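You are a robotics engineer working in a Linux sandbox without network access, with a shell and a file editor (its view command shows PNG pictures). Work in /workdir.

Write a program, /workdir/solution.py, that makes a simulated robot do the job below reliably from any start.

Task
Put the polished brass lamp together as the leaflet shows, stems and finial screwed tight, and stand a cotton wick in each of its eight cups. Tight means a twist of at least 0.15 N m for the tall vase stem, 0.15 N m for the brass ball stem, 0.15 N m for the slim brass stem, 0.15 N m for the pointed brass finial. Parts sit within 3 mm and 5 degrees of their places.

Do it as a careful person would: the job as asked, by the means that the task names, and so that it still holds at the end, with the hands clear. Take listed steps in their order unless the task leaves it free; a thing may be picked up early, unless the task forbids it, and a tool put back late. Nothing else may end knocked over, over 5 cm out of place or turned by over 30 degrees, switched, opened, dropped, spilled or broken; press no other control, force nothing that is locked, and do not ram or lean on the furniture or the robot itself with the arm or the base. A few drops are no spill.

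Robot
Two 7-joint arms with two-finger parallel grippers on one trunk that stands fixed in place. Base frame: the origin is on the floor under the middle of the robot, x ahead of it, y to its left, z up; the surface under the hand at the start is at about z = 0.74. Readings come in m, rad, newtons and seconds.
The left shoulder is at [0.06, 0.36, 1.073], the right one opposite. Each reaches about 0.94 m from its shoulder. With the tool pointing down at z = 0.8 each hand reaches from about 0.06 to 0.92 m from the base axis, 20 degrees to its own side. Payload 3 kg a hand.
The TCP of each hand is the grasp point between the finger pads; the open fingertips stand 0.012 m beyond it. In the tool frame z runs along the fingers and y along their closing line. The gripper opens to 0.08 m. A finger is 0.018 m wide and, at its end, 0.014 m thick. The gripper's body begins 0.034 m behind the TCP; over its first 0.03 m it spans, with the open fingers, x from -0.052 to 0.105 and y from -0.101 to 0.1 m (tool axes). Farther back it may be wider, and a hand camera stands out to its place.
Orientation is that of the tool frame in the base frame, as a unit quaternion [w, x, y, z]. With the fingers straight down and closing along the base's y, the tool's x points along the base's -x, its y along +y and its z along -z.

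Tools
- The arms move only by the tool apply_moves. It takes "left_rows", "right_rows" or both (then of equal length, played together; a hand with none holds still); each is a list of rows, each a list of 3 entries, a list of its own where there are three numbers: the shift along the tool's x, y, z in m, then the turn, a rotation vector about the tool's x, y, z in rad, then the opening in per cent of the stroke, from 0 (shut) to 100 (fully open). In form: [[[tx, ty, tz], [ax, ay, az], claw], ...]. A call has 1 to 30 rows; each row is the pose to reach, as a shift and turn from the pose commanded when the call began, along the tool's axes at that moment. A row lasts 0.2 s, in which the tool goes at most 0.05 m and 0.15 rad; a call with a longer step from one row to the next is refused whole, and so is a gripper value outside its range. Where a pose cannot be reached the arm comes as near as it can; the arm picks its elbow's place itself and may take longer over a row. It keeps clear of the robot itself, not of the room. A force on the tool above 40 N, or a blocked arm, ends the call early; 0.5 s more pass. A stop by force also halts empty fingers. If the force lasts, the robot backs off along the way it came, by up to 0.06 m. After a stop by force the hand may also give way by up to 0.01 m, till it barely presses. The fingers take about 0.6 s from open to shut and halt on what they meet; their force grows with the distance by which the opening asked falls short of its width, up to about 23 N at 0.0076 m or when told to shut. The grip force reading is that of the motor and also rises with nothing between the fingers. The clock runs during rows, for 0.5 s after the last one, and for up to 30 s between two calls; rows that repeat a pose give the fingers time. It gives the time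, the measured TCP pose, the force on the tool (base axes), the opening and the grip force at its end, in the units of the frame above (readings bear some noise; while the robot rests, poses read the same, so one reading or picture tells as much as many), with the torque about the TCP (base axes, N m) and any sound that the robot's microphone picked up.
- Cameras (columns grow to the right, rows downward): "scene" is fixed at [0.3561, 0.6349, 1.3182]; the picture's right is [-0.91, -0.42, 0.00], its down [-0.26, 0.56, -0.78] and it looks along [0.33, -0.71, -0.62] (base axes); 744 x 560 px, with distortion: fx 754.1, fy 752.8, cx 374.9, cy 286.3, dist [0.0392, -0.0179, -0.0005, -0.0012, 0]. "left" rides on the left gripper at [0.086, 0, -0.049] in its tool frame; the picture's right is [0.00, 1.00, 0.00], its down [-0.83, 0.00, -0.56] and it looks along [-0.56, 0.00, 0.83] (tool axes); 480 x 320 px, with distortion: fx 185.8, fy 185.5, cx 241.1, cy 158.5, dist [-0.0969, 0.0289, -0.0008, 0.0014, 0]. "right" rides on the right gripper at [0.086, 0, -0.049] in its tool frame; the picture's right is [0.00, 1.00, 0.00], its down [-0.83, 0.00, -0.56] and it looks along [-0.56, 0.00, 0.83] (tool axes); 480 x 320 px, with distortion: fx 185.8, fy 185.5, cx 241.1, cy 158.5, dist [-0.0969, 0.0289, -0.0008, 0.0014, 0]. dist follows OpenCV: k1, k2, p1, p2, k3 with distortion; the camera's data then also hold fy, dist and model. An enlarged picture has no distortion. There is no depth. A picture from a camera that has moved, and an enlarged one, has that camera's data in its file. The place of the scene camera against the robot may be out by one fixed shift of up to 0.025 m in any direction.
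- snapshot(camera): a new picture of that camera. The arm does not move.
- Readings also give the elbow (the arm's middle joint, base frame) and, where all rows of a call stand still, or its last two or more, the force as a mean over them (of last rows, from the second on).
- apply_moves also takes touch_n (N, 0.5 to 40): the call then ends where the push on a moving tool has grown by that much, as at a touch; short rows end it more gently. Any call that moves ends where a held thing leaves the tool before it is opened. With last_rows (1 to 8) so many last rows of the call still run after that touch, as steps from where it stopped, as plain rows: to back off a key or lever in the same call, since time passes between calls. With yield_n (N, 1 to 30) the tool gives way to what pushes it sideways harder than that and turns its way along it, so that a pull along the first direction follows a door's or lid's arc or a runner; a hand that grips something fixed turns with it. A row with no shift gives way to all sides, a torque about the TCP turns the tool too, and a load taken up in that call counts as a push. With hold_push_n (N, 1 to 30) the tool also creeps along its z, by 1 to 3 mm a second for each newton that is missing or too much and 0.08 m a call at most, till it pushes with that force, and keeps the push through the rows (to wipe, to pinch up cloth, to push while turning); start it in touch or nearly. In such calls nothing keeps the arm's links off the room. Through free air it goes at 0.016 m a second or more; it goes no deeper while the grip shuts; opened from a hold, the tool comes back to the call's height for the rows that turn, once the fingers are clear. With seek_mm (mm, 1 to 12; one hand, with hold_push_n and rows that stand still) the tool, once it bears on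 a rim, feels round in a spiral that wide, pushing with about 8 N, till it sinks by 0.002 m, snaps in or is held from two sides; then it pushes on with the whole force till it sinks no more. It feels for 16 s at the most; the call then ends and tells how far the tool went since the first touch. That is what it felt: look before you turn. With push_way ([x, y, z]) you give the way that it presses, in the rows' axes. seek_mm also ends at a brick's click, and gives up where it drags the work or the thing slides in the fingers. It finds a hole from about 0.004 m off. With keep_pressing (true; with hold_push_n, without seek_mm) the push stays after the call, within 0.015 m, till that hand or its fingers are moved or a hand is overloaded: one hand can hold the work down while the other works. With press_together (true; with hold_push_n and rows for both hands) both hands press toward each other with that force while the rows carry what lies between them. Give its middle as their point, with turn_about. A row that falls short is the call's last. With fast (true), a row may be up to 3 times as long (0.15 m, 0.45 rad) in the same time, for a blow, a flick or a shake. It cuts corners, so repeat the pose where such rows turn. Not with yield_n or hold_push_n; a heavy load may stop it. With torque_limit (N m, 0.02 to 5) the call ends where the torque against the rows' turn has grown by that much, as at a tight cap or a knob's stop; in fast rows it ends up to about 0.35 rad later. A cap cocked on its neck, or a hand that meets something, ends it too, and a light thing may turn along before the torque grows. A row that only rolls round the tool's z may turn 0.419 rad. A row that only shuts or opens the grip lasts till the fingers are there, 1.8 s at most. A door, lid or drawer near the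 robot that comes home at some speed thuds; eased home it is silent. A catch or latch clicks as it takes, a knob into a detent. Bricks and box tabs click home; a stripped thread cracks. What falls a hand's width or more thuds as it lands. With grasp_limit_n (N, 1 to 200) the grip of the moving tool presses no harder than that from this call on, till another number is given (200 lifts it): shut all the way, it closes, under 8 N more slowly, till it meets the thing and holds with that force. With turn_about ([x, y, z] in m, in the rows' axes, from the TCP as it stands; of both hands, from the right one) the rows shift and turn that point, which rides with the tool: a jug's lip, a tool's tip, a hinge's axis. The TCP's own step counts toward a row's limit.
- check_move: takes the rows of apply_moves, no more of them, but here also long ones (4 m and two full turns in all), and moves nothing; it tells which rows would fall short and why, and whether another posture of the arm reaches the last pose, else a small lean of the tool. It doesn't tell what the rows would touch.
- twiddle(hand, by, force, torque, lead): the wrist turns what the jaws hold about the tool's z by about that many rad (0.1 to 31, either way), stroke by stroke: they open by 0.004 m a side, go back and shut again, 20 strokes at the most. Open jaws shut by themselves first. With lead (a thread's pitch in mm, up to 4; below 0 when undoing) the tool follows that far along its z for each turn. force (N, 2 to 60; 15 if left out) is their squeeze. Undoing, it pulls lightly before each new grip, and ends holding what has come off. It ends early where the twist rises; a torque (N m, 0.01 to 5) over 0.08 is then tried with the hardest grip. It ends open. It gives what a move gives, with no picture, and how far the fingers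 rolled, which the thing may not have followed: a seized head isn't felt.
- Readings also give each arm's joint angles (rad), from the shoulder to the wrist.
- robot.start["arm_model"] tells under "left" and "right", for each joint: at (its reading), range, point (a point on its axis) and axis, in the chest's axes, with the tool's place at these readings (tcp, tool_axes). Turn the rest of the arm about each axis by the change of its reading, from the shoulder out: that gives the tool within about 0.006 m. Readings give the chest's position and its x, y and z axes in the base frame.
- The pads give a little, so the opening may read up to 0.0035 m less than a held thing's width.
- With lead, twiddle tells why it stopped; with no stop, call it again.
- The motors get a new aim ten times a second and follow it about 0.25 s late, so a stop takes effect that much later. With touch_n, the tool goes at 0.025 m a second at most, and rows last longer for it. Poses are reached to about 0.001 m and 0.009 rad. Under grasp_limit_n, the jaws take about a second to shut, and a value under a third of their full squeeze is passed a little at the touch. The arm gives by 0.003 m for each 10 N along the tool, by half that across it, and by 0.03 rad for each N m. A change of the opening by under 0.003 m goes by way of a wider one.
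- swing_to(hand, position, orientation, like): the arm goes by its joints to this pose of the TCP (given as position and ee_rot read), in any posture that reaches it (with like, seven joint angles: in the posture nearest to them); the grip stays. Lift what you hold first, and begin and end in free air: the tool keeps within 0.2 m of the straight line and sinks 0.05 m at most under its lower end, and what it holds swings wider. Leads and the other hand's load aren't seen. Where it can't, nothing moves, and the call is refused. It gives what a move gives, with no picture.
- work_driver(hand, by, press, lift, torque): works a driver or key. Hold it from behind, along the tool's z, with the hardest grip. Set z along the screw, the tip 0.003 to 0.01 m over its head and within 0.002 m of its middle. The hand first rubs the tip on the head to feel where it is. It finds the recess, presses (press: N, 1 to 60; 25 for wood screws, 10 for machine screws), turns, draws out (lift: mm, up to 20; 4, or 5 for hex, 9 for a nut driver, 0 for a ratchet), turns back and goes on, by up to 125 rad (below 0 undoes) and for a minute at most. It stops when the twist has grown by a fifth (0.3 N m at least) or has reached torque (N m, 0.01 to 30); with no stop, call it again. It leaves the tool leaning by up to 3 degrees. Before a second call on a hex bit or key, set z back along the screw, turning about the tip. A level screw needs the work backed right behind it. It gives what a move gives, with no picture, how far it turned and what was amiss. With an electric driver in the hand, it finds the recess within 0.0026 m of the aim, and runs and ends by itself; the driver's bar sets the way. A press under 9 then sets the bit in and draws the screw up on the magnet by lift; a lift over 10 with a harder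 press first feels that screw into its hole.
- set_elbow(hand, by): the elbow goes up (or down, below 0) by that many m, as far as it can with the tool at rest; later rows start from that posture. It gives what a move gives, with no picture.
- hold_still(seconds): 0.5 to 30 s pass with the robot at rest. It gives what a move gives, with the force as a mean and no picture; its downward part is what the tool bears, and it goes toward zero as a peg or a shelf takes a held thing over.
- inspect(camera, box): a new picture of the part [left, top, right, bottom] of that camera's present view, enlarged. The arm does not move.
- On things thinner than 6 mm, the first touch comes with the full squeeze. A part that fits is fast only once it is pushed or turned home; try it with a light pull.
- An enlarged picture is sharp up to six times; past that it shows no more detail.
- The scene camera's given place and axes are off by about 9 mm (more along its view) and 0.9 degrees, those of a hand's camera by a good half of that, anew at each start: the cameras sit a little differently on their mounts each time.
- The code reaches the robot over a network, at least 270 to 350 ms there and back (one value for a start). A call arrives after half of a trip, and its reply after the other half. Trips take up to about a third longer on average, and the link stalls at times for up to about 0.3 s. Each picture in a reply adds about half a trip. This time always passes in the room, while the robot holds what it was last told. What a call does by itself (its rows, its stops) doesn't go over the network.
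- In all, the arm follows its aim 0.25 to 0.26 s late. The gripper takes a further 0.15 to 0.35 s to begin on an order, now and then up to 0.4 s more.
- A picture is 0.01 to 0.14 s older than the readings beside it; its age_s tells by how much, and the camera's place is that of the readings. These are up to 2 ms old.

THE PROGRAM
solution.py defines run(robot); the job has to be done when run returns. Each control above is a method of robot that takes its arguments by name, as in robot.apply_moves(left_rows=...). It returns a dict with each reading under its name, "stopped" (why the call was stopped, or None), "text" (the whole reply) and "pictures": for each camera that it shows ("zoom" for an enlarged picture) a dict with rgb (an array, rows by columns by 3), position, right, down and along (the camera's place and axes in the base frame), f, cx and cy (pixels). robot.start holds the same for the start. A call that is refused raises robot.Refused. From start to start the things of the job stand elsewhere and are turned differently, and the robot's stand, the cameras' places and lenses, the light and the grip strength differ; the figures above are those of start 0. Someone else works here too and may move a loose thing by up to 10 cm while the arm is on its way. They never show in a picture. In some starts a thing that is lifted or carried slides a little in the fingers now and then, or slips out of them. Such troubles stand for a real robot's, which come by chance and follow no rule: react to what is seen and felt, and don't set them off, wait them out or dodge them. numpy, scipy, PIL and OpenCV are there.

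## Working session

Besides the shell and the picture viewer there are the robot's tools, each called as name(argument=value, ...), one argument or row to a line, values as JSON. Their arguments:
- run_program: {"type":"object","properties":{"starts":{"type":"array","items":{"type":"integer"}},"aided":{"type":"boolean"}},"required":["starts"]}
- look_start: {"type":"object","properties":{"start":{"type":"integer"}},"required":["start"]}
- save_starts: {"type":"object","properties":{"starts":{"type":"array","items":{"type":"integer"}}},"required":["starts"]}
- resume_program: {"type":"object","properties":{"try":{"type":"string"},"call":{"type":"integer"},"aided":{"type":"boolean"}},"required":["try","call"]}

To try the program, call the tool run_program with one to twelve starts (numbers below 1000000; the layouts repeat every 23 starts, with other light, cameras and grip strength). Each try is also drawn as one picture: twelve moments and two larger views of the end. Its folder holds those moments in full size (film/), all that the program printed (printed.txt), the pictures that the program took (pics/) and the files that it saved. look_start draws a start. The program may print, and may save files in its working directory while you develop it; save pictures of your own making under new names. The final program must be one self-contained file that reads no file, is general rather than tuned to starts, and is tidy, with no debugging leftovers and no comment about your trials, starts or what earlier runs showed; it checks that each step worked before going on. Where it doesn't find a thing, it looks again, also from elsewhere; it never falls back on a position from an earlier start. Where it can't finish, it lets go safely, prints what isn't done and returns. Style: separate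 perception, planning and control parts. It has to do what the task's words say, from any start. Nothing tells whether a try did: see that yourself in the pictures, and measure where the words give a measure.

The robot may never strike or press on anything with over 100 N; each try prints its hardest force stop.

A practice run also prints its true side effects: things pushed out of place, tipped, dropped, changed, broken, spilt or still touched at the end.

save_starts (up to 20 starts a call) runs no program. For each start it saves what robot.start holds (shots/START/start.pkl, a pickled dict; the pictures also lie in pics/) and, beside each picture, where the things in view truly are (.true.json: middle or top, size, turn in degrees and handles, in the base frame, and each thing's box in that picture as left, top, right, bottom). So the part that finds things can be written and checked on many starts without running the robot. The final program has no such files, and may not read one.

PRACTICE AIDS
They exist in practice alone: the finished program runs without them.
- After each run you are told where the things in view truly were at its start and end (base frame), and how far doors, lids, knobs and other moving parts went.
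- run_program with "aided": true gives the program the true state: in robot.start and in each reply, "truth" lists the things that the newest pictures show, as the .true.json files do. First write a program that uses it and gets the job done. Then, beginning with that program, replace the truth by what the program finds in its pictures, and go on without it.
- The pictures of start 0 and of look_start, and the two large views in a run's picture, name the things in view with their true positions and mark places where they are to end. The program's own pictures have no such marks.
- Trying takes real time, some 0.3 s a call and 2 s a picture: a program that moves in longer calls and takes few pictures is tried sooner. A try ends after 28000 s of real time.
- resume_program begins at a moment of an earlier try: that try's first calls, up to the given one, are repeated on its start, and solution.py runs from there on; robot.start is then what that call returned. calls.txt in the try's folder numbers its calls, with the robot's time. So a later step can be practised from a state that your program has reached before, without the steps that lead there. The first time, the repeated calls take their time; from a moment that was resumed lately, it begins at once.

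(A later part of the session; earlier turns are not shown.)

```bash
        if thing.part is WICK and not thing.fallen and (grasp is None or grasp.cost > 1.8):
            holds, source.yaws = holds + tip_holds(), np.radians(np.arange(0, 360, 5))
        elif grasp and not thing.fallen:
            return source, holds
        grasps = sorted(filter(None, (find_grasp(thing.part, source, holds=[hold]) for hold in holds)),
                        key=lambda grasp: grasp.cost)
        return source, [grasp.hold for grasp in grasps if thing.fallen or grasp.cost < grasps[0].cost + 0.4]

    def plan_shift(self, thing, site, suits, give=0.0):
        """A grasp and a spot that bring a thing to a place that suits, or None."""
        source, holds = self.ways_to_lift(thing, give)
        for place in self.parking_places(thing, site) if holds else ():
            target = self.spot_for(thing, place)
            grasp = find_grasp(thing.part, source, target, holds)
            if grasp and suits(place):
                return grasp, target
        return None

    def blockers(self, thing):
        """The fewest of a thing's nearest neighbours that have to go so that it can be taken."""
        near = sorted((other for other in self.loose if other is not thing and apart(other.middle, thing.middle) < 0.2),
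                      key=lambda other: apart(other.middle, thing.middle) - other.part.radius)
        for gone in [[other] for other in near[:3]] + [near[:2], near[:4]]:
            if gone and replace(self, loose=[other for other in self.loose if other not in gone]).ways_to_lift(thing)[1]:
                return gone
        return []

    def vantages(self, thing, count):
        """Pairs of an arm and a tool pose from which a thing shows well, each from another side."""
        space, options = self.space(), []
        for arm, offset in itertools.product(ARMS.values(), ((-0.03, 0.13), (0.06, 0.16), (-0.14, 0.13), (-0.17, 0.06))):
            poses = [Pose(thing.middle - axes @ (offset[0], 0, offset[1]), axes) for axes in map(hand_axes, YAWS[::3])]
            for pose, ease, room in zip(poses, arm.ease(poses), space.room(arm, poses, FULL_OPENING)):
                if ease > 0.01 and room > 0.015:
                    eye = pose.outward(EYE)
                    cost = 30 * max(0.012 - space.sees(eye, thing), 0) + np.linalg.norm(eye - thing.middle)
                    options.append((cost + 0.1 * apart(pose.at, arm.shoulder), eye, arm, pose))
        chosen = []
        for _, eye, arm, pose in sorted(options, key=lambda option: option[0]):
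            if len(chosen) < count and all(np.linalg.norm(eye - other.outward(EYE)) > 0.12 for _, other in chosen):
                chosen.append((arm, pose))
        return chosen


def posts(arm, yaw=0.0, offset=0.0):
    """Tool poses from which one hand looks over its half of the table."""
    poses = []
    for row, x in enumerate((0.42, 0.55, 0.68, 0.79)):
        for y in (0.12, 0.3, 0.48)[::-1 if row % 2 == 0 else 1]:
            poses.append(Pose(np.array([x + offset, arm.sign * (y - offset), 1.08]), hand_axes(yaw * arm.sign)))
    return [pose for pose, ease in zip(poses, arm.ease(poses)) if ease > 0]


def all_posts(yaw=0.0, offset=0.0):
    return [(arm, pose) for arm in ARMS.values() for pose in posts(arm, yaw, offset)]


def calibration_posts(arm):
    """Tool poses above all clutter that differ much in their turn, so that a camera's mount shows."""
    tour = ((0.5, 0.25, 0.0, 0.4), (0.62, 0.2, -1.3, 0.0), (0.62, 0.12, -1.3, 0.35), (0.58, 0.06, 0.0, 0.0),
            (0.62, 0.0, 1.2, 0.0), (0.62, 0.1, 0.3, -0.35))
    return [Pose(np.array([x, arm.sign * y, 1.08]), hand_axes(arm.sign * yaw, pitch)) for x, y, yaw, pitch in tour]
EOF
sed -i 's/^FINGERS_DOWN = .*/&\nEYE = np.array([0.086, 0.0, -0.049])/' src/h_arm.py
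python - <<'EOF'
exec(open('/workdir/dev/lib.py').read())
# sign of the lean in footing: the meant axis must come nearer to the tool's -z
for p in (1.2,-1.2):
    h=hold_on(.02,np.zeros(3),p); 
    for sg in (1,-1): print(p,sg,h.axes[:,2],(turn([0,sg*.3*np.sign(h.axes[0,2]),0])@h.axes)[:,2])
for part in (VASE,BALL,SLIM,FINIAL,WICK):
    c=part.solids[0].core; r=np.arange(c.shape[1]); z=(np.arange(len(c))-2)*.25; print(part.name,(c*r).sum(1)@z/(c*r).sum(),{round(h.width*1000,1) for h in side_holds(part)},.72*np.arctan2(part.base_radius, part.balance))
EOF
```

```text
1.2 1 [-0.932   0.     -0.3624] [-0.7833  0.     -0.6216]
1.2 -1 [-0.932   0.     -0.3624] [-0.9975  0.     -0.0707]
-1.2 1 [ 0.932   0.     -0.3624] [ 0.7833  0.     -0.6216]
-1.2 -1 [ 0.932   0.     -0.3624] [ 0.9975  0.     -0.0707]
tall vase stem 32.44536008079182 {np.float64(35.5)} 0.32840605465142014
ball stem 21.562433542774286 {np.float64(43.0)} 0.42637440927574244
slim stem 33.43924102806168 {np.float64(27.0)} 0.25738615044302315
finial 22.192154816912605 {np.float64(30.5)} 0.37939912357638933
cotton wick 9.777692903797188 {np.float64(19.0), np.float64(7.5)} 0.46694492879736577
```

```bash
cd /workdir && ls -la . src dev tmp | head -120 && wc -l src/* && cat dev/build.sh
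```

```text
.:
total 144
drwxr-xr-x 10 agent agent   4096 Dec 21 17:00 .
drwxr-xr-x 22 root  root    4096 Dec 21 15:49 ..
drwxr-xr-x  2 agent agent   4096 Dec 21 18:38 __pycache__
drwxr-xr-x  2 agent agent   4096 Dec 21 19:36 dev
drwxr-xr-x  2 agent agent   4096 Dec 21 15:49 pics
drwxr-xr-x 36 agent agent   4096 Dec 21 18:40 runs
drwxr-xr-x 22 agent agent   4096 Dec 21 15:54 shots
-rw-r--r--  1 agent agent 101845 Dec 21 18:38 solution.py
drwxr-xr-x  2 agent agent   4096 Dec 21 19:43 src
drwxr-xr-x  3 agent agent   4096 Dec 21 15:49 start0
drwxr-xr-x  4 agent agent   4096 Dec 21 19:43 tmp

dev:
total 160
drwxr-xr-x  2 agent agent 4096 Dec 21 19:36 .
drwxr-xr-x 10 agent agent 4096 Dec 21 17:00 ..
-rw-r--r--  1 agent agent 4361 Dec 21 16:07 base0.py
-rwxr-xr-x  1 agent agent  275 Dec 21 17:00 build.sh
-rw-r--r--  1 agent agent 1664 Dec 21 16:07 e1.py
-rw-r--r--  1 agent agent 1846 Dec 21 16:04 e2.py
-rw-r--r--  1 agent agent 1739 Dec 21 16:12 e3.py
-rw-r--r--  1 agent agent 1516 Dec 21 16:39 e4.py
-rw-r--r--  1 agent agent 1349 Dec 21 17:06 geo.py
-rw-r--r--  1 agent agent 3826 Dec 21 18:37 hook.py
-rw-r--r--  1 agent agent 1345 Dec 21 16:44 hull.py
-rw-r--r--  1 agent agent 1774 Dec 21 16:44 hull2.py
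-rw-r--r--  1 agent agent 6052 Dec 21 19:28 lib.py
-rw-r--r--  1 agent agent  501 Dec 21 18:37 m1.py
-rw-r--r--  1 agent agent 5541 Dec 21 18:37 mock.py
-rw-r--r--  1 agent agent  881 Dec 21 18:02 r1.py
-rw-r--r--  1 agent agent 6440 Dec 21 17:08 refine.py
-rw-r--r--  1 agent agent  578 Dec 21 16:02 sheet.py
-rw-r--r--  1 agent agent  251 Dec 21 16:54 t1.py
-rw-r--r--  1 agent agent  925 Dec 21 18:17 t10.py
-rw-r--r--  1 agent agent 2181 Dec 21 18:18 t11.py
-rw-r--r--  1 agent agent 2269 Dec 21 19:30 t12.py
-rw-r--r--  1 agent agent 1741 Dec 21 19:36 t13.py
-rw-r--r--  1 agent agent  570 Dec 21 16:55 t2.py
-rw-r--r--  1 agent agent  880 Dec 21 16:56 t3.py
-rw-r--r--  1 agent agent  209 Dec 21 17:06 t4.py
-rw-r--r--  1 agent agent  528 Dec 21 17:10 t5.py
-rw-r--r--  1 agent agent 1116 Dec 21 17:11 t6.py
-rw-r--r--  1 agent agent  496 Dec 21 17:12 t7.py
-rw-r--r--  1 agent agent  914 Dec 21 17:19 t8.py
-rw-r--r--  1 agent agent 1166 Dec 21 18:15 t9.py
-rw-r--r--  1 agent agent  704 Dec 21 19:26 tr.py
-rw-r--r--  1 agent agent  293 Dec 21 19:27 v1.py
-rw-r--r--  1 agent agent 2223 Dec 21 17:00 x1.py
-rw-r--r--  1 agent agent 1412 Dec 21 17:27 x2.py
-rw-r--r--  1 agent agent  450 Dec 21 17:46 x3.py

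src:
total 140
drwxr-xr-x  2 agent agent  4096 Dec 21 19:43 .
drwxr-xr-x 10 agent agent  4096 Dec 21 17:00 ..
-rw-r--r--  1 agent agent  2154 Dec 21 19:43 a_head.py
-rw-r--r--  1 agent agent  9450 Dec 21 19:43 b_parts.py
-rw-r--r--  1 agent agent 12120 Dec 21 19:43 c_view.py
-rw-r--r--  1 agent agent 14403 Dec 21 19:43 d_find.py
-rw-r--r--  1 agent agent  2236 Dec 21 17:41 e_calib.py
-rw-r--r--  1 agent agent 10004 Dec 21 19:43 f_stereo.py
-rw-r--r--  1 agent agent  6818 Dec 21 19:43 h_arm.py
-rw-r--r--  1 agent agent  8303 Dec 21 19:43 i_space.py
-rw-r--r--  1 agent agent 18960 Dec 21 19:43 j_plan.py
-rw-r--r--  1 agent agent  6733 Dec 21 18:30 m_hand.py
-rw-r--r--  1 agent agent  6186 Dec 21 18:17 p_scout.py
-rw-r--r--  1 agent agent 11170 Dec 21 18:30 r_work.py
-rw-r--r--  1 agent agent  3246 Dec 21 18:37 s_job.py

tmp:
total 417884
drwxr-xr-x  4 agent agent     4096 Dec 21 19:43 .
drwxr-xr-x 10 agent agent     4096 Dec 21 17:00 ..
-rw-r--r--  1 agent agent  6099224 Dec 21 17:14 P16.npy
-rw-r--r--  1 agent agent  6015128 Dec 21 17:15 P18.npy
-rw-r--r--  1 agent agent  5817680 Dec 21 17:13 P7.npy
-rw-r--r--  1 agent agent  1886356 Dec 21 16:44 a.png
-rw-r--r--  1 agent agent  2021073 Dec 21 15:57 b.png
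-rw-r--r--  1 agent agent 17052868 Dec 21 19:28 b0.pkl
-rw-r--r--  1 agent agent 17052834 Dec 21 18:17 b1.pkl
-rw-r--r--  1 agent agent 17052868 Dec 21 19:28 b10.pkl
-rw-r--r--  1 agent agent 17052868 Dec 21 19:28 b11.pkl
-rw-r--r--  1 agent agent 17052834 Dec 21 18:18 b16.pkl
-rw-r--r--  1 agent agent 17052834 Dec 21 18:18 b18.pkl
-rw-r--r--  1 agent agent 17052834 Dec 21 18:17 b2.pkl
-rw-r--r--  1 agent agent 17052868 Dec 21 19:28 b3.pkl
-rw-r--r--  1 agent agent 17052834 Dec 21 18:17 b4.pkl
-rw-r--r--  1 agent agent 17052868 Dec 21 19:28 b5.pkl
-rw-r--r--  1 agent agent 17052868 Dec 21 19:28 b6.pkl
-rw-r--r--  1 agent agent 17052834 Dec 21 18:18 b7.pkl
-rw-r--r--  1 agent agent 17052868 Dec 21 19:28 b8.pkl
-rw-r--r--  1 agent agent 17052868 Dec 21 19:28 b9.pkl
-rw-r--r--  1 agent agent 21302822 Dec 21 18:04 k1.pkl
-rw-r--r--  1 agent agent 21820490 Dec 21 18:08 k16.pkl
-rw-r--r--  1 agent agent 21345380 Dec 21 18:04 k18.pkl
-rw-r--r--  1 agent agent 25664823 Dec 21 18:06 k2.pkl
-rw-r--r--  1 agent agent 29704802 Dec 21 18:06 k4.pkl
-rw-r--r--  1 agent agent 25259347 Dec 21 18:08 k7.pkl
drwxr-xr-x  2 agent agent     4096 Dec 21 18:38 mock
-rw-r--r--  1 agent agent    10127 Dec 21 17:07 ps.txt
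-rw-r--r--  1 agent agent  2154630 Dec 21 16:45 s1.png
-rw-r--r--  1 agent agent  1372768 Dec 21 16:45 s2.png
-rw-r--r--  1 agent agent  2008364 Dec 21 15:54 sc0.png
-rw-r--r--  1 agent agent  2153156 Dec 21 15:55 sc1.png
-rw-r--r--  1 agent agent  2101792 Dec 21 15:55 sc2.png
-rw-r--r--  1 agent agent  2084513 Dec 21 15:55 sc3.png
-rw-r--r--  1 agent agent  2074231 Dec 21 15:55 sc4.png
-rw-r--r--  1 agent agent   340467 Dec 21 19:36 sheet.png
drwxr-xr-x  2 agent agent     4096 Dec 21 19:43 src_v1
-rw-r--r--  1 agent agent  3926706 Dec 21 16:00 z16.png
-rw-r--r--  1 agent agent  3900671 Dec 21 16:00 z8.png
    83 src/a_head.py
   180 src/b_parts.py
   251 src/c_view.py
   307 src/d_find.py
    40 src/e_calib.py
   176 src/f_stereo.py
   136 src/h_arm.py
   156 src/i_space.py
   396 src/j_plan.py
   153 src/m_hand.py
   116 src/p_scout.py
   255 src/r_work.py
    88 src/s_job.py
  2337 total
#!/bin/bash
# build.sh [extra dev files]: dev build with the recorder; build.sh final: the clean file
cd /workdir
if [ "$1" = final ]; then cat src/*.py > solution.py; else cat src/*.py "$@" dev/hook.py > solution.py; fi
python -m py_compile solution.py && wc -l solution.py
```

```bash
cd /workdir && cat src/a_* src/b_* src/c_*
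```

```text
"""Put the brass oil lamp together and stand a cotton wick in each of its cups.

The file has five parts: the lamp's parts, perception, planning, control and
the job itself. Lengths are in metres, except in outlines, which are in mm.
"""

import itertools
from dataclasses import dataclass, field, replace
from functools import cache, cached_property

import cv2
import numpy as np
from scipy import ndimage
from scipy.optimize import linear_sum_assignment
from scipy.sparse.csgraph import dijkstra
from scipy.spatial import Delaunay, cKDTree
from scipy.spatial.transform import Rotation

MM = 0.001
UP = np.array([0.0, 0.0, 1.0])
TABLE_Z = 0.74
SIDES = ("left", "right")


class Trouble(Exception):
    """A step could not be done."""


def unit(vector):
    return vector / np.maximum(np.linalg.norm(vector, axis=-1, keepdims=True), 1e-12)


def turn(rotation_vector):
    return Rotation.from_rotvec(rotation_vector).as_matrix()


def wrap(angle, period=2 * np.pi):
    return (angle + period / 2) % period - period / 2


@dataclass(frozen=True)
class Pose:
    """A place and the matrix whose columns are the axes there."""

    at: np.ndarray
    axes: np.ndarray = field(default_factory=lambda: np.eye(3))

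    def __matmul__(self, other):
        return Pose(self.outward(other.at), self.axes @ other.axes)

    def outward(self, points):
        return points @ self.axes.T + self.at

    def inward(self, points):
        return (points - self.at) @ self.axes

    def inverse(self):
        return Pose(-self.at @ self.axes, self.axes.T)

    def shifted(self, shift):
        return Pose(self.at + shift, self.axes)

    @property
    def tilt(self):
        return np.arccos(np.clip(self.axes[2, 2], -1, 1))

    @property
    def yaw(self):
        return np.arctan2(self.axes[1, 0] - self.axes[0, 1], self.axes[0, 0] + self.axes[1, 1])


def on_table(point):
    return np.array([point[0], point[1], TABLE_Z])


def apart(one, other):
    """The level distance between points."""
    return np.linalg.norm(one[..., :2] - other[..., :2], axis=-1)


def upright(x, y, z, yaw=0.0):
    return Pose(np.array([x, y, z], float), turn(UP * yaw))


# --------------------------------------------------------------------------
# The lamp's parts
# --------------------------------------------------------------------------

class Solid:
    """A body of revolution. Its outline (radius, height) runs from the bottom out, up and back in."""

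    CELL = 0.25 * MM

    def __init__(self, outline, at=(0.0, 0.0, 0.0), blind=None):
        self.outline = np.array(outline, float) * MM
        self.at = np.array(at, float)
        self.blind = blind
        steps = np.diff(self.outline, axis=0)
        self.lengths = np.linalg.norm(steps, axis=1)
        self.normals = np.c_[steps[:, 1], -steps[:, 0]] / self.lengths[:, None]
        before, after = self.normals[:-1], self.normals[1:]
        self.bends = np.arctan2(before[:, 0] * after[:, 1] - before[:, 1] * after[:, 0], (before * after).sum(1))
        self.radius, self.height = self.outline.max(0)
        filled = np.zeros((int(self.height / self.CELL) + 6, int(self.radius / self.CELL) + 6), np.uint8)
        corners = np.round((self.outline / self.CELL + (0, 2)) * 16).astype(np.int32)
        cv2.fillPoly(filled, [corners], 1, shift=4)
        self.core = cv2.erode(filled, np.ones((3, 3), np.uint8)) > 0

    def holds(self, points):
        """Tell which points lie inside the body."""
        local = points - self.at
        column = (np.hypot(local[..., 0], local[..., 1]) / self.CELL + 0.5).astype(int)
        row = (local[..., 2] / self.CELL + 2.5).astype(int)
        return self.core[np.clip(row, 0, len(self.core) - 1), np.minimum(column, self.core.shape[1] - 1)]

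    def hides(self, points, eye):
        """Tell which points the body hides from the eye."""
        reach = np.hypot(self.radius, self.height / 2)
        ways = unit(eye - points)
        offsets = self.at + UP * self.height / 2 - points
        middle = (offsets * ways).sum(1)
        half = np.sqrt(np.maximum(reach ** 2 - (offsets ** 2).sum(1) + middle ** 2, 0))
        first, last = np.maximum(middle - half, MM), middle + half
        near = last > first
        hidden = np.zeros(len(points), bool)
        if near.any():
            along = np.linspace(first[near], last[near], int(np.clip(reach / MM * 1.5, 24, 80)), axis=1)
            hidden[near] = self.holds(points[near, None] + along[..., None] * ways[near, None]).any(1)
        return hidden

    def edges(self, eye, spacing):
        """Points on the creases and the limb as the eye sees them: places, tangents, outward ways, is-limb."""
        local = eye - self.at
        distance, bearing = max(np.hypot(local[0], local[1]), 1e-6), np.arctan2(local[1], local[0])
        radial, axial = self.normals.T
        level = axial * (local[2] - self.outline[:-1, 1]) - radial * self.outline[:-1, 0]
        rows = []
        for i, (radius, height) in enumerate(self.outline[1:-1]):
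            if radius < 0.5 * MM:
                continue
            count = max(12, int(2 * np.pi * radius / spacing))
            angles = (np.arange(count) + 0.5) * 2 * np.pi / count
            front = radial[i:i + 2, None] * distance * np.cos(angles) + level[i:i + 2, None] > 0
            limb = (front[0] != front[1]) & (self.bends[i] > 0)
            keep = limb | (front.all(0) & (abs(self.bends[i]) > 0.6))
            outward = unit(self.normals[i] + self.normals[i + 1])
            rows += [(a, radius, height, 0, 0, 1, *outward, edge) for a, edge in zip(angles[keep], limb[keep])]
        for i in np.flatnonzero(abs(level) < radial * distance):
            angle = np.arccos(-level[i] / (radial[i] * distance))
            count = int(self.lengths[i] / spacing + 0.7)
            step = self.outline[i + 1] - self.outline[i]
            for share, side in itertools.product((np.arange(count) + 0.5) / max(count, 1), (-1, 1)):
                rows.append((side * angle, *(self.outline[i] + share * step), *unit(step), 0, *self.normals[i], 1))
        rows = np.array(rows, float).reshape(-1, 9)
        if self.blind is not None:
            rows = rows[abs(wrap(rows[:, 0] + bearing - self.blind[0])) > self.blind[1]]
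        cos, sin = np.cos(rows[:, 0] + bearing), np.sin(rows[:, 0] + bearing)
        places = np.c_[rows[:, 1] * cos, rows[:, 1] * sin, rows[:, 2]] + self.at
        tangents = np.c_[rows[:, 3] * cos - rows[:, 5] * sin, rows[:, 3] * sin + rows[:, 5] * cos, rows[:, 4]]
        return places, tangents, np.c_[rows[:, 6] * cos, rows[:, 6] * sin, rows[:, 7]], rows[:, 8] > 0

    def rings(self, count):
        """The outline's corners swept round the axis, as circles of so many points."""
        angles = np.arange(count) * 2 * np.pi / count
        radii, heights = self.outline[:, :1], self.outline[:, 1:]
        return np.stack([radii * np.cos(angles), radii * np.sin(angles), heights + 0 * angles], -1) + self.at


@dataclass(frozen=True, eq=False)
class Part:
    """A kind of part.

    The seat is the height at which the next part rests on it. A part that can fall over has a balance: the height of
    its centre of mass.
    """

    name: str
    solids: tuple
    seat: float = 0.0
    grip_height: float = 0.0
    grip_width: float = 0.0
    lead: float = 0.0
    balance: float = 0.0
    cups: tuple = ()

    @property
    def height(self):
        return max(solid.at[2] + solid.height for solid in self.solids)

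    @property
    def radius(self):
        spout = SPOUT if self.cups else 0.0
        return max(np.hypot(*solid.at[:2]) + solid.radius for solid in self.solids) + spout

    @property
    def base_radius(self):
        return self.solids[0].outline[1, 0]

    def width_between(self, low, high):
        """How wide the part is at its widest between these heights."""
        core = self.solids[0].core[int(max(low, 0) / Solid.CELL) + 2:int(high / Solid.CELL) + 3]
        return 2 * (np.flatnonzero(core.any(0)).max() + 1) * Solid.CELL

    def lying(self, spot, heading, tilt):
        """Its pose when it lies on its side with its centre of mass over this spot."""
        axes = turn(UP * heading) @ turn([0, tilt, 0])
        height = (self.solids[0].outline @ (np.sin(tilt), -np.cos(tilt))).max()
        return Pose(spot - axes[:, 2] * self.balance * (1, 1, 0) + UP * height, axes)


def stud(diameter, base, top):
    radius = 0.485 * diameter
    return [(radius, base), (radius, top - 0.13 * diameter), (0.39 * diameter, top), (0, top)]


def dish(name, bowl, count, ring, bore):
    """An oil dish: a hub in a bowl, with cups round its rim. The cups' spouts are left out."""
    hub = [(15.9, 8), (12.9, 11.4), (12.7, 28), (bore / 2, 28), (bore / 2, 0)]
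    angles = np.arange(count) * 2 * np.pi / count
    places = [np.array([ring * np.cos(angle), ring * np.sin(angle), CUP_BASE]) * MM for angle in angles]
    solids = [Solid([(bore / 2, 0)] + bowl + hub)]
    solids += [Solid(CUP, place, (angle, 1.15)) for place, angle in zip(places, angles)]
    floors = tuple(place + UP * CUP[-1][1] * MM for place in places)
    return Part(name, tuple(solids), 28 * MM, 33.5 * MM, 25.4 * MM, cups=floors)


SPOUT = 7.5 * MM
CUP_BASE = 12.4
CUP = [(0, 0), (9.1, 0), (12.9, 2.3), (15.1, 9.1), (12.6, 9.1), (11.3, 2.8), (0, 2.8)]

FOOT = Part("lamp foot", (Solid(
    [(0, 0), (67.8, 0), (68, 4.4), (62.4, 5.7), (62.4, 10.9), (56.1, 15.1), (47, 22), (38, 28.5), (31, 34.5),
     (28.5, 39), (29.5, 40.5), (31, 42), (30.2, 45)] + stud(12, 45, 76)),), 45 * MM, 61 * MM, 12 * MM)
COLLAR = Part("bell collar", (Solid(
    [(6.3, 0), (27.9, 0), (27.9, 7.2), (24, 13.8), (17.1, 20), (6.3, 20), (6.3, 0)]),), 20 * MM, 14 * MM, 56 * MM)
VASE = Part("tall vase stem", (Solid(
    [(0, 0), (15.7, 0), (15.7, 4), (14.4, 7.1), (14.8, 10), (17.7, 19.1), (18.4, 23.9), (17.6, 29), (16.6, 35),
     (13.9, 46), (12, 54), (12.5, 56.5), (16, 58.5), (16.1, 65)] + stud(10, 65, 90)),),
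    65 * MM, 62 * MM, 32 * MM, 1.75, 32 * MM)
RING = Part("flat ring", (Solid(
    [(5.3, 0), (25, 0), (26.9, 1.8), (27.6, 5.2), (28, 9), (27.3, 11.2), (21, 13), (14, 14), (5.3, 14), (5.3, 0)]),),
    14 * MM, 14 * MM, 56 * MM)
BALL = Part("ball stem", (Solid(
    [(0, 0), (14.8, 0), (15, 3), (16.6, 5.9), (20.5, 11.9), (21.3, 15.9), (21.6, 20), (21.5, 24), (20.1, 28),
     (16.4, 34), (14.6, 36.8), (16.1, 40)] + stud(8, 40, 79)),), 40 * MM, 47 * MM, 32 * MM, 1.5, 22 * MM)
DISH5 = dish("five-cup dish", [(18, 0), (34, 5), (45, 12), (50, 17.7), (51.4, 20.5), (47.8, 20.5), (43, 14.5),
                               (35, 10.5), (25, 8.5)], 5, 62, 8.1)
SLIM = Part("slim stem", (Solid(
    [(0, 0), (12.7, 0), (12.7, 6), (11.4, 9), (11.2, 25.1), (12.8, 28.2), (13.6, 31), (13.1, 33.9), (11.2, 37),
     (11.4, 54), (12.5, 56.5), (14.8, 58.5), (15.2, 62)] + stud(6, 62, 101)),),
    62 * MM, 68 * MM, 30 * MM, 1.25, 34 * MM)
DISH3 = dish("three-cup dish", [(15, 0), (23, 5), (29, 12), (33, 17.9), (34.4, 20.5), (30.6, 20.5), (28, 14.5),
                                (24, 10.5), (20, 8.5)], 3, 45, 6.0)
FINIAL = Part("finial", (Solid(
    [(0, 0), (12.8, 0), (12.3, 11), (13.9, 16.1), (15.3, 22), (14.8, 28), (13.3, 34.2), (7.8, 42.1), (4.5, 52),
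     (1.5, 63.9), (0, 63.9)]),), 64 * MM, 32 * MM, 30 * MM, 1.0, 22 * MM)
WICK = Part("cotton wick", (Solid(
    [(0, 0), (7.2, 0), (9.4, 4), (9.6, 8), (9.4, 12.7), (7, 16), (4.6, 18), (3.4, 20), (2.8, 28.1), (1.1, 35.2),
     (0, 35.2)]),), 0.0, 19.5 * MM, 18.5 * MM, balance=9.5 * MM)
BRASS_PARTS = (FOOT, COLLAR, VASE, RING, BALL, DISH5, SLIM, DISH3, FINIAL)
ALL_PARTS = BRASS_PARTS + (WICK,) * 8
THREAD = 5 * MM


# --------------------------------------------------------------------------
# Perception
# --------------------------------------------------------------------------

class Camera:
    """What is learnt of a hand camera: how it sits on its mount, and what looks grey to it."""

    def __init__(self):
        self.mount = Pose(np.zeros(3))
        self.grey = np.ones(3, np.float32)
        self.margin = 8 * MM

    def learn_grey(self, views):
        """Most of what is dim in pictures of the table is grey."""
        colours = np.concatenate([view.rgb[:view.size[1] // 2:4, ::4].reshape(-1, 3) for view in views]).astype(float)
        colours = colours[(colours.sum(1) > 90) & (colours.sum(1) < 400)]
        if len(colours):
            self.grey = np.median(colours / colours.mean(1, keepdims=True), axis=0).astype(np.float32)


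class View:
    """One picture with its camera's geometry. Blockers tell which points the robot itself hides."""

    def __init__(self, picture, camera, blockers=()):
        self.camera = camera
        self.blockers = blockers
        self.rgb = picture["rgb"]
        self.size = np.array(self.rgb.shape[1::-1])
        axes = np.array([picture["right"], picture["down"], picture["along"]], float).T
        self.stated = Pose(np.array(picture["position"], float), Rotation.from_matrix(axes).as_matrix())
        self.focal = np.array([picture["f"], picture.get("fy", picture["f"])], float)
        self.centre = np.array([picture["cx"], picture["cy"]], float)
        self.dist = np.array(picture.get("dist", np.zeros(5)), float)

    @property
    def pose(self):
        return self.stated @ self.camera.mount

    def pixels(self, local):
        """Project points given in the camera's own frame."""
        depth = np.maximum(local[..., 2], 1e-4)
        x, y = np.clip(local[..., 0] / depth, -3, 3), np.clip(local[..., 1] / depth, -3, 3)
        if self.dist.any():
            k1, k2, p1, p2, k3 = self.dist
            square = x * x + y * y
            gain = 1 + square * (k1 + square * (k2 + square * k3))
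            x, y = (x * gain + 2 * p1 * x * y + p2 * (square + 2 * x * x),
                    y * gain + p1 * (square + 2 * y * y) + 2 * p2 * x * y)
        return np.stack([x, y], -1) * self.focal + self.centre

    def project(self, points):
        return self.pixels(self.pose.inward(points))

    def rays(self, pixels):
        """The ways in which these pixels look, in the base frame."""
        matrix = np.array([[self.focal[0], 0, self.centre[0]], [0, self.focal[1], self.centre[1]], [0, 0, 1]])
        flat = cv2.undistortPointsIter(np.array(pixels, float).reshape(-1, 1, 2), matrix, self.dist, None, None,
                                       (cv2.TERM_CRITERIA_COUNT, 20, 0))[:, 0]
        return unit(np.c_[flat, np.ones(len(flat))] @ self.pose.axes.T).reshape(*np.shape(pixels)[:-1], 3)

    def onto_level(self, pixel, height):
        """The point at this height that the pixel shows."""
        ray = self.rays(pixel)
        return self.pose.at + ray * (height - self.pose.at[2]) / ray[2]

    def scale(self, point):
        """Pixels to the metre at this point."""
        return self.focal[0] / max(self.pose.inward(point)[2], 0.02)

    def shows(self, points, border=2):
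        pixels = self.project(points)
        shown = ((pixels >= border) & (pixels < self.size - 1 - border)).all(-1)
        for blocker in self.blockers:
            shown &= ~blocker.hides(points, self.pose.at)
        return shown

    def colours(self, blur=0.0):
        balanced = self.rgb.astype(np.float32) / self.camera.grey
        return cv2.GaussianBlur(balanced, (0, 0), blur) if blur else balanced

    @cached_property
    def brass(self):
        """How much each pixel looks like brass, from 0 to 1."""
        red, green, blue = np.moveaxis(self.colours(0.7), -1, 0)
        yellow = (green - blue) / (red + green + blue + 25)
        redness = (red - green) / (np.abs(red - blue) + 10)
        brass = np.clip((yellow - 0.07) / 0.07, 0, 1) * np.clip((0.56 - redness + (yellow - 0.12) * 2) / 0.1, 0, 1)
        glare = (self.rgb[..., 0] >= 250) & (self.rgb[..., 1] >= 235)
        labels, count = ndimage.label(glare)
        if count:
            grown = ndimage.grey_dilation(labels, size=(5, 5)) * ~glare
            warm = ndimage.sum_labels((red - blue) / (red + 20) - 0.22, grown, np.arange(1, count + 1))
            brass[np.r_[False, warm > 0][labels]] = 1
        return brass

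    @cached_property
    def features(self):
        """Brightness and yellowness, scaled so that an edge counts alike in both."""
        red, green, blue = np.moveaxis(self.colours(0.8), -1, 0)
        total = red + green + blue
        return np.dstack([0.5 * np.log(total + 90), 2.5 * (green - blue) / (total + 45)])

    @cached_property
    def slopes(self):
        return slopes_of(self.features).reshape(*self.size[::-1], 4)


def slopes_of(features):
    """How each feature changes along the rows and down the columns."""
    return np.stack([cv2.Sobel(features, cv2.CV_32F, *order, scale=1 / 8) for order in ((1, 0), (0, 1))], -1)


def squareness(slopes, normals, noise):
    """How clearly there is an edge across these normals, from 0 to 1."""
    across = ((slopes * normals[..., None, :]).sum(-1) ** 2).sum(-1)
    return (across / ((slopes ** 2).sum((-2, -1)) + noise ** 2)) ** 2


def sample(image, pixels):
    """Read an image between its pixels."""
    flat = pixels.reshape(-1, 2).astype(np.float32)
    padded = np.resize(flat, (-(-max(len(flat), 1) // 256), 256, 2))
    values = cv2.remap(image, padded, None, cv2.INTER_LINEAR, borderMode=cv2.BORDER_REPLICATE)
    return values.reshape(-1, *image.shape[2:])[:len(flat)].reshape(*pixels.shape[:-1], *image.shape[2:])


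@dataclass
class Model:
    """Solids that move as one, and where they are."""

    solids: tuple
    pose: Pose

    def hides(self, points, eye):
        points, eye = self.pose.inward(points), self.pose.inward(eye)
        return np.any([solid.hides(points, eye) for solid in self.solids], axis=0)

    def edges(self, view, others=(), gap=6):
        """The edges in view, every gap pixels: points in the model's frame, outward normals, is-limb."""
        eye = view.pose.at
        spacing = max(gap / view.scale(self.pose.at), 0.8 * MM)
        found = [solid.edges(self.pose.inward(eye), spacing) for solid in self.solids]
        points, tangents, outward, limb = (np.concatenate(column) for column in zip(*found))
        places = self.pose.outward(points)
        keep = view.shows(places, 4)
        for model in (self, *others):
            keep[keep] = ~model.hides(places[keep], eye)
        pixels = view.project(places[keep])
        along = unit(view.project(self.pose.outward(points[keep] + 1e-4 * tangents[keep])) - pixels)
        normals = np.c_[along[:, 1], -along[:, 0]]
        away = view.project(self.pose.outward(points[keep] + 1e-4 * outward[keep])) - pixels
        return points[keep], normals * np.where((normals * away).sum(1) < 0, -1, 1)[:, None], limb[keep]

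    def silhouette(self, view):
        mask = np.zeros(view.size[::-1], np.uint8)
        for solid in self.solids:
            rings = np.round(view.project(self.pose.outward(solid.rings(24))) * 8).astype(np.int32)
            for i in range(len(rings) - 1):
                cv2.fillConvexPoly(mask, cv2.convexHull(rings[i:i + 2].reshape(-1, 2)), 1, shift=3)
        return mask


def find_edges(features, pixels, normals, reach):
    """Look along each normal for the clearest edge near by. Gives its offset in pixels and its clearness."""
    count = int(reach) + 2
    offsets = np.arange(-count, count + 1.0)
    across = np.array([-2.0, 0.0, 2.0])[:, None, None, None] * np.c_[normals[:, 1], -normals[:, 0]][:, None]
    strips = sample(features, pixels[:, None] + offsets[:, None] * normals[:, None] + across).mean(0)
    slopes = np.linalg.norm(strips[:, 2:] - strips[:, :-2], axis=-1) / 2
    before, here, after = slopes[:, :-2], slopes[:, 1:-1], slopes[:, 2:]
    merit = np.sqrt(here) * ((here >= before) & (here > after)) / (1 + (offsets[2:-2] / (0.8 * reach)) ** 2)
    rows, best = np.arange(len(pixels)), merit.argmax(1)
    before, here, after = before[rows, best], here[rows, best], after[rows, best]
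    fraction = np.clip(0.5 * (after - before) / np.maximum(2 * here - before - after, 1e-6), -0.5, 0.5)
    return offsets[2:-2][best] + fraction, np.clip((here - 0.006) / 0.018, 0, 1) * (merit[rows, best] > 0)


class Trace:
    """A model's edges matched to those of one picture."""

    def __init__(self, view, model, reach, others=()):
        self.view = view
        self.points, self.normals, self.limb = model.edges(view, others)
        self.scale = view.scale(model.pose.at)
        pixels = view.project(model.pose.outward(self.points))
        self.reach = np.clip(reach * self.scale, 2.5, 30)
        offsets, self.clear = find_edges(view.features, pixels, self.normals, self.reach)
        self.found = pixels + offsets[:, None] * self.normals

    def misses(self, pose):
        """How far each edge in the picture lies outside the model's, in metres at the model."""
        return ((self.found - self.view.project(pose.outward(self.points))) * self.normals).sum(1) / self.scale

    def support(self, pose):
        """The share of the model's limb that the picture bears out."""
        close = abs(self.misses(pose)) < max(0.6 * MM, 1.0 / self.scale)
        return (self.clear * close)[self.limb].sum() / max(self.limb.sum(), 20)

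    def detail(self, pose):
        """How exactly the picture shows all the model's edges. This tells parts of like outline apart."""
        return (self.clear * np.exp(-(self.misses(pose) / (0.3 * MM)) ** 2)).sum() / max(len(self.clear), 20)


def solve(misses, weights, widths, priors, rounds=4):
    """Robust least squares. The unknowns start at zero, and each is held there by its prior deviation."""
    values = np.zeros(len(priors))
    start = misses(values)
    slopes = np.stack([(misses(1e-5 * step) - start) / 1e-5 for step in np.eye(len(priors))], 1)
    for _ in range(rounds):
        errors = start + slopes @ values
        trust = weights / (widths ** 2 + errors ** 2) ** 2 * widths ** 2 / 4
        system = slopes.T @ (slopes * trust[:, None]) + np.diag(np.asarray(priors) ** -2.0)
        values = np.linalg.solve(system, -slopes.T @ (trust * start))
    return values


def nudged(pose, step, pivot=0.0):
    """The pose after a shift and a turn (base axes) about the point at this height of its own axis."""
    centre = pose.outward(UP * pivot)
    rotation = turn(step[3:6])
    return Pose(centre + step[:3] + rotation @ (pose.at - centre), rotation @ pose.axes)


def fit(model, views, freedom, reach=3 * MM, others=(), pivot=0.0):
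    """Fit a model to pictures. Freedom lists shifts and turns (6 numbers each) by which it may be out.

    Gives the pose and the share of the model's limb that the pictures bear out.
    """
    freedom = np.array(freedom, float)
    pose, traces = model.pose, []
    for width in np.geomspace(max(reach, 0.8 * MM), 0.8 * MM, 5):
        traces = [Trace(view, Model(model.solids, pose), width, others) for view in views]
        traces = [trace for trace in traces if len(trace.points) > 8]
        if not traces:
            return model.pose, 0.0
        weights = np.concatenate([trace.clear * np.where(trace.limb, 1, 0.5) for trace in traces])
        widths = np.concatenate([np.full(len(trace.points), 0.4 * trace.reach / trace.scale) for trace in traces])

        def misses(values, pose=pose, traces=traces):
            moved = nudged(pose, values @ freedom, pivot)
            return np.concatenate([trace.misses(moved) for trace in traces])

        pose = nudged(pose, solve(misses, weights, widths, np.ones(len(freedom))) @ freedom, pivot)
    return pose, float(np.mean([trace.support(pose) for trace in traces]))


SLIDING = np.diag([5 * MM, 5 * MM, 0, 0, 0, 0.2])[[0, 1, 5]]
STANDING = np.diag([5 * MM, 5 * MM, 3 * MM, 0, 0, 0.2])[[0, 1, 2, 5]]
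TUMBLING = np.diag([5 * MM, 5 * MM, 4 * MM, 0.2, 0.2, 0.2])
```

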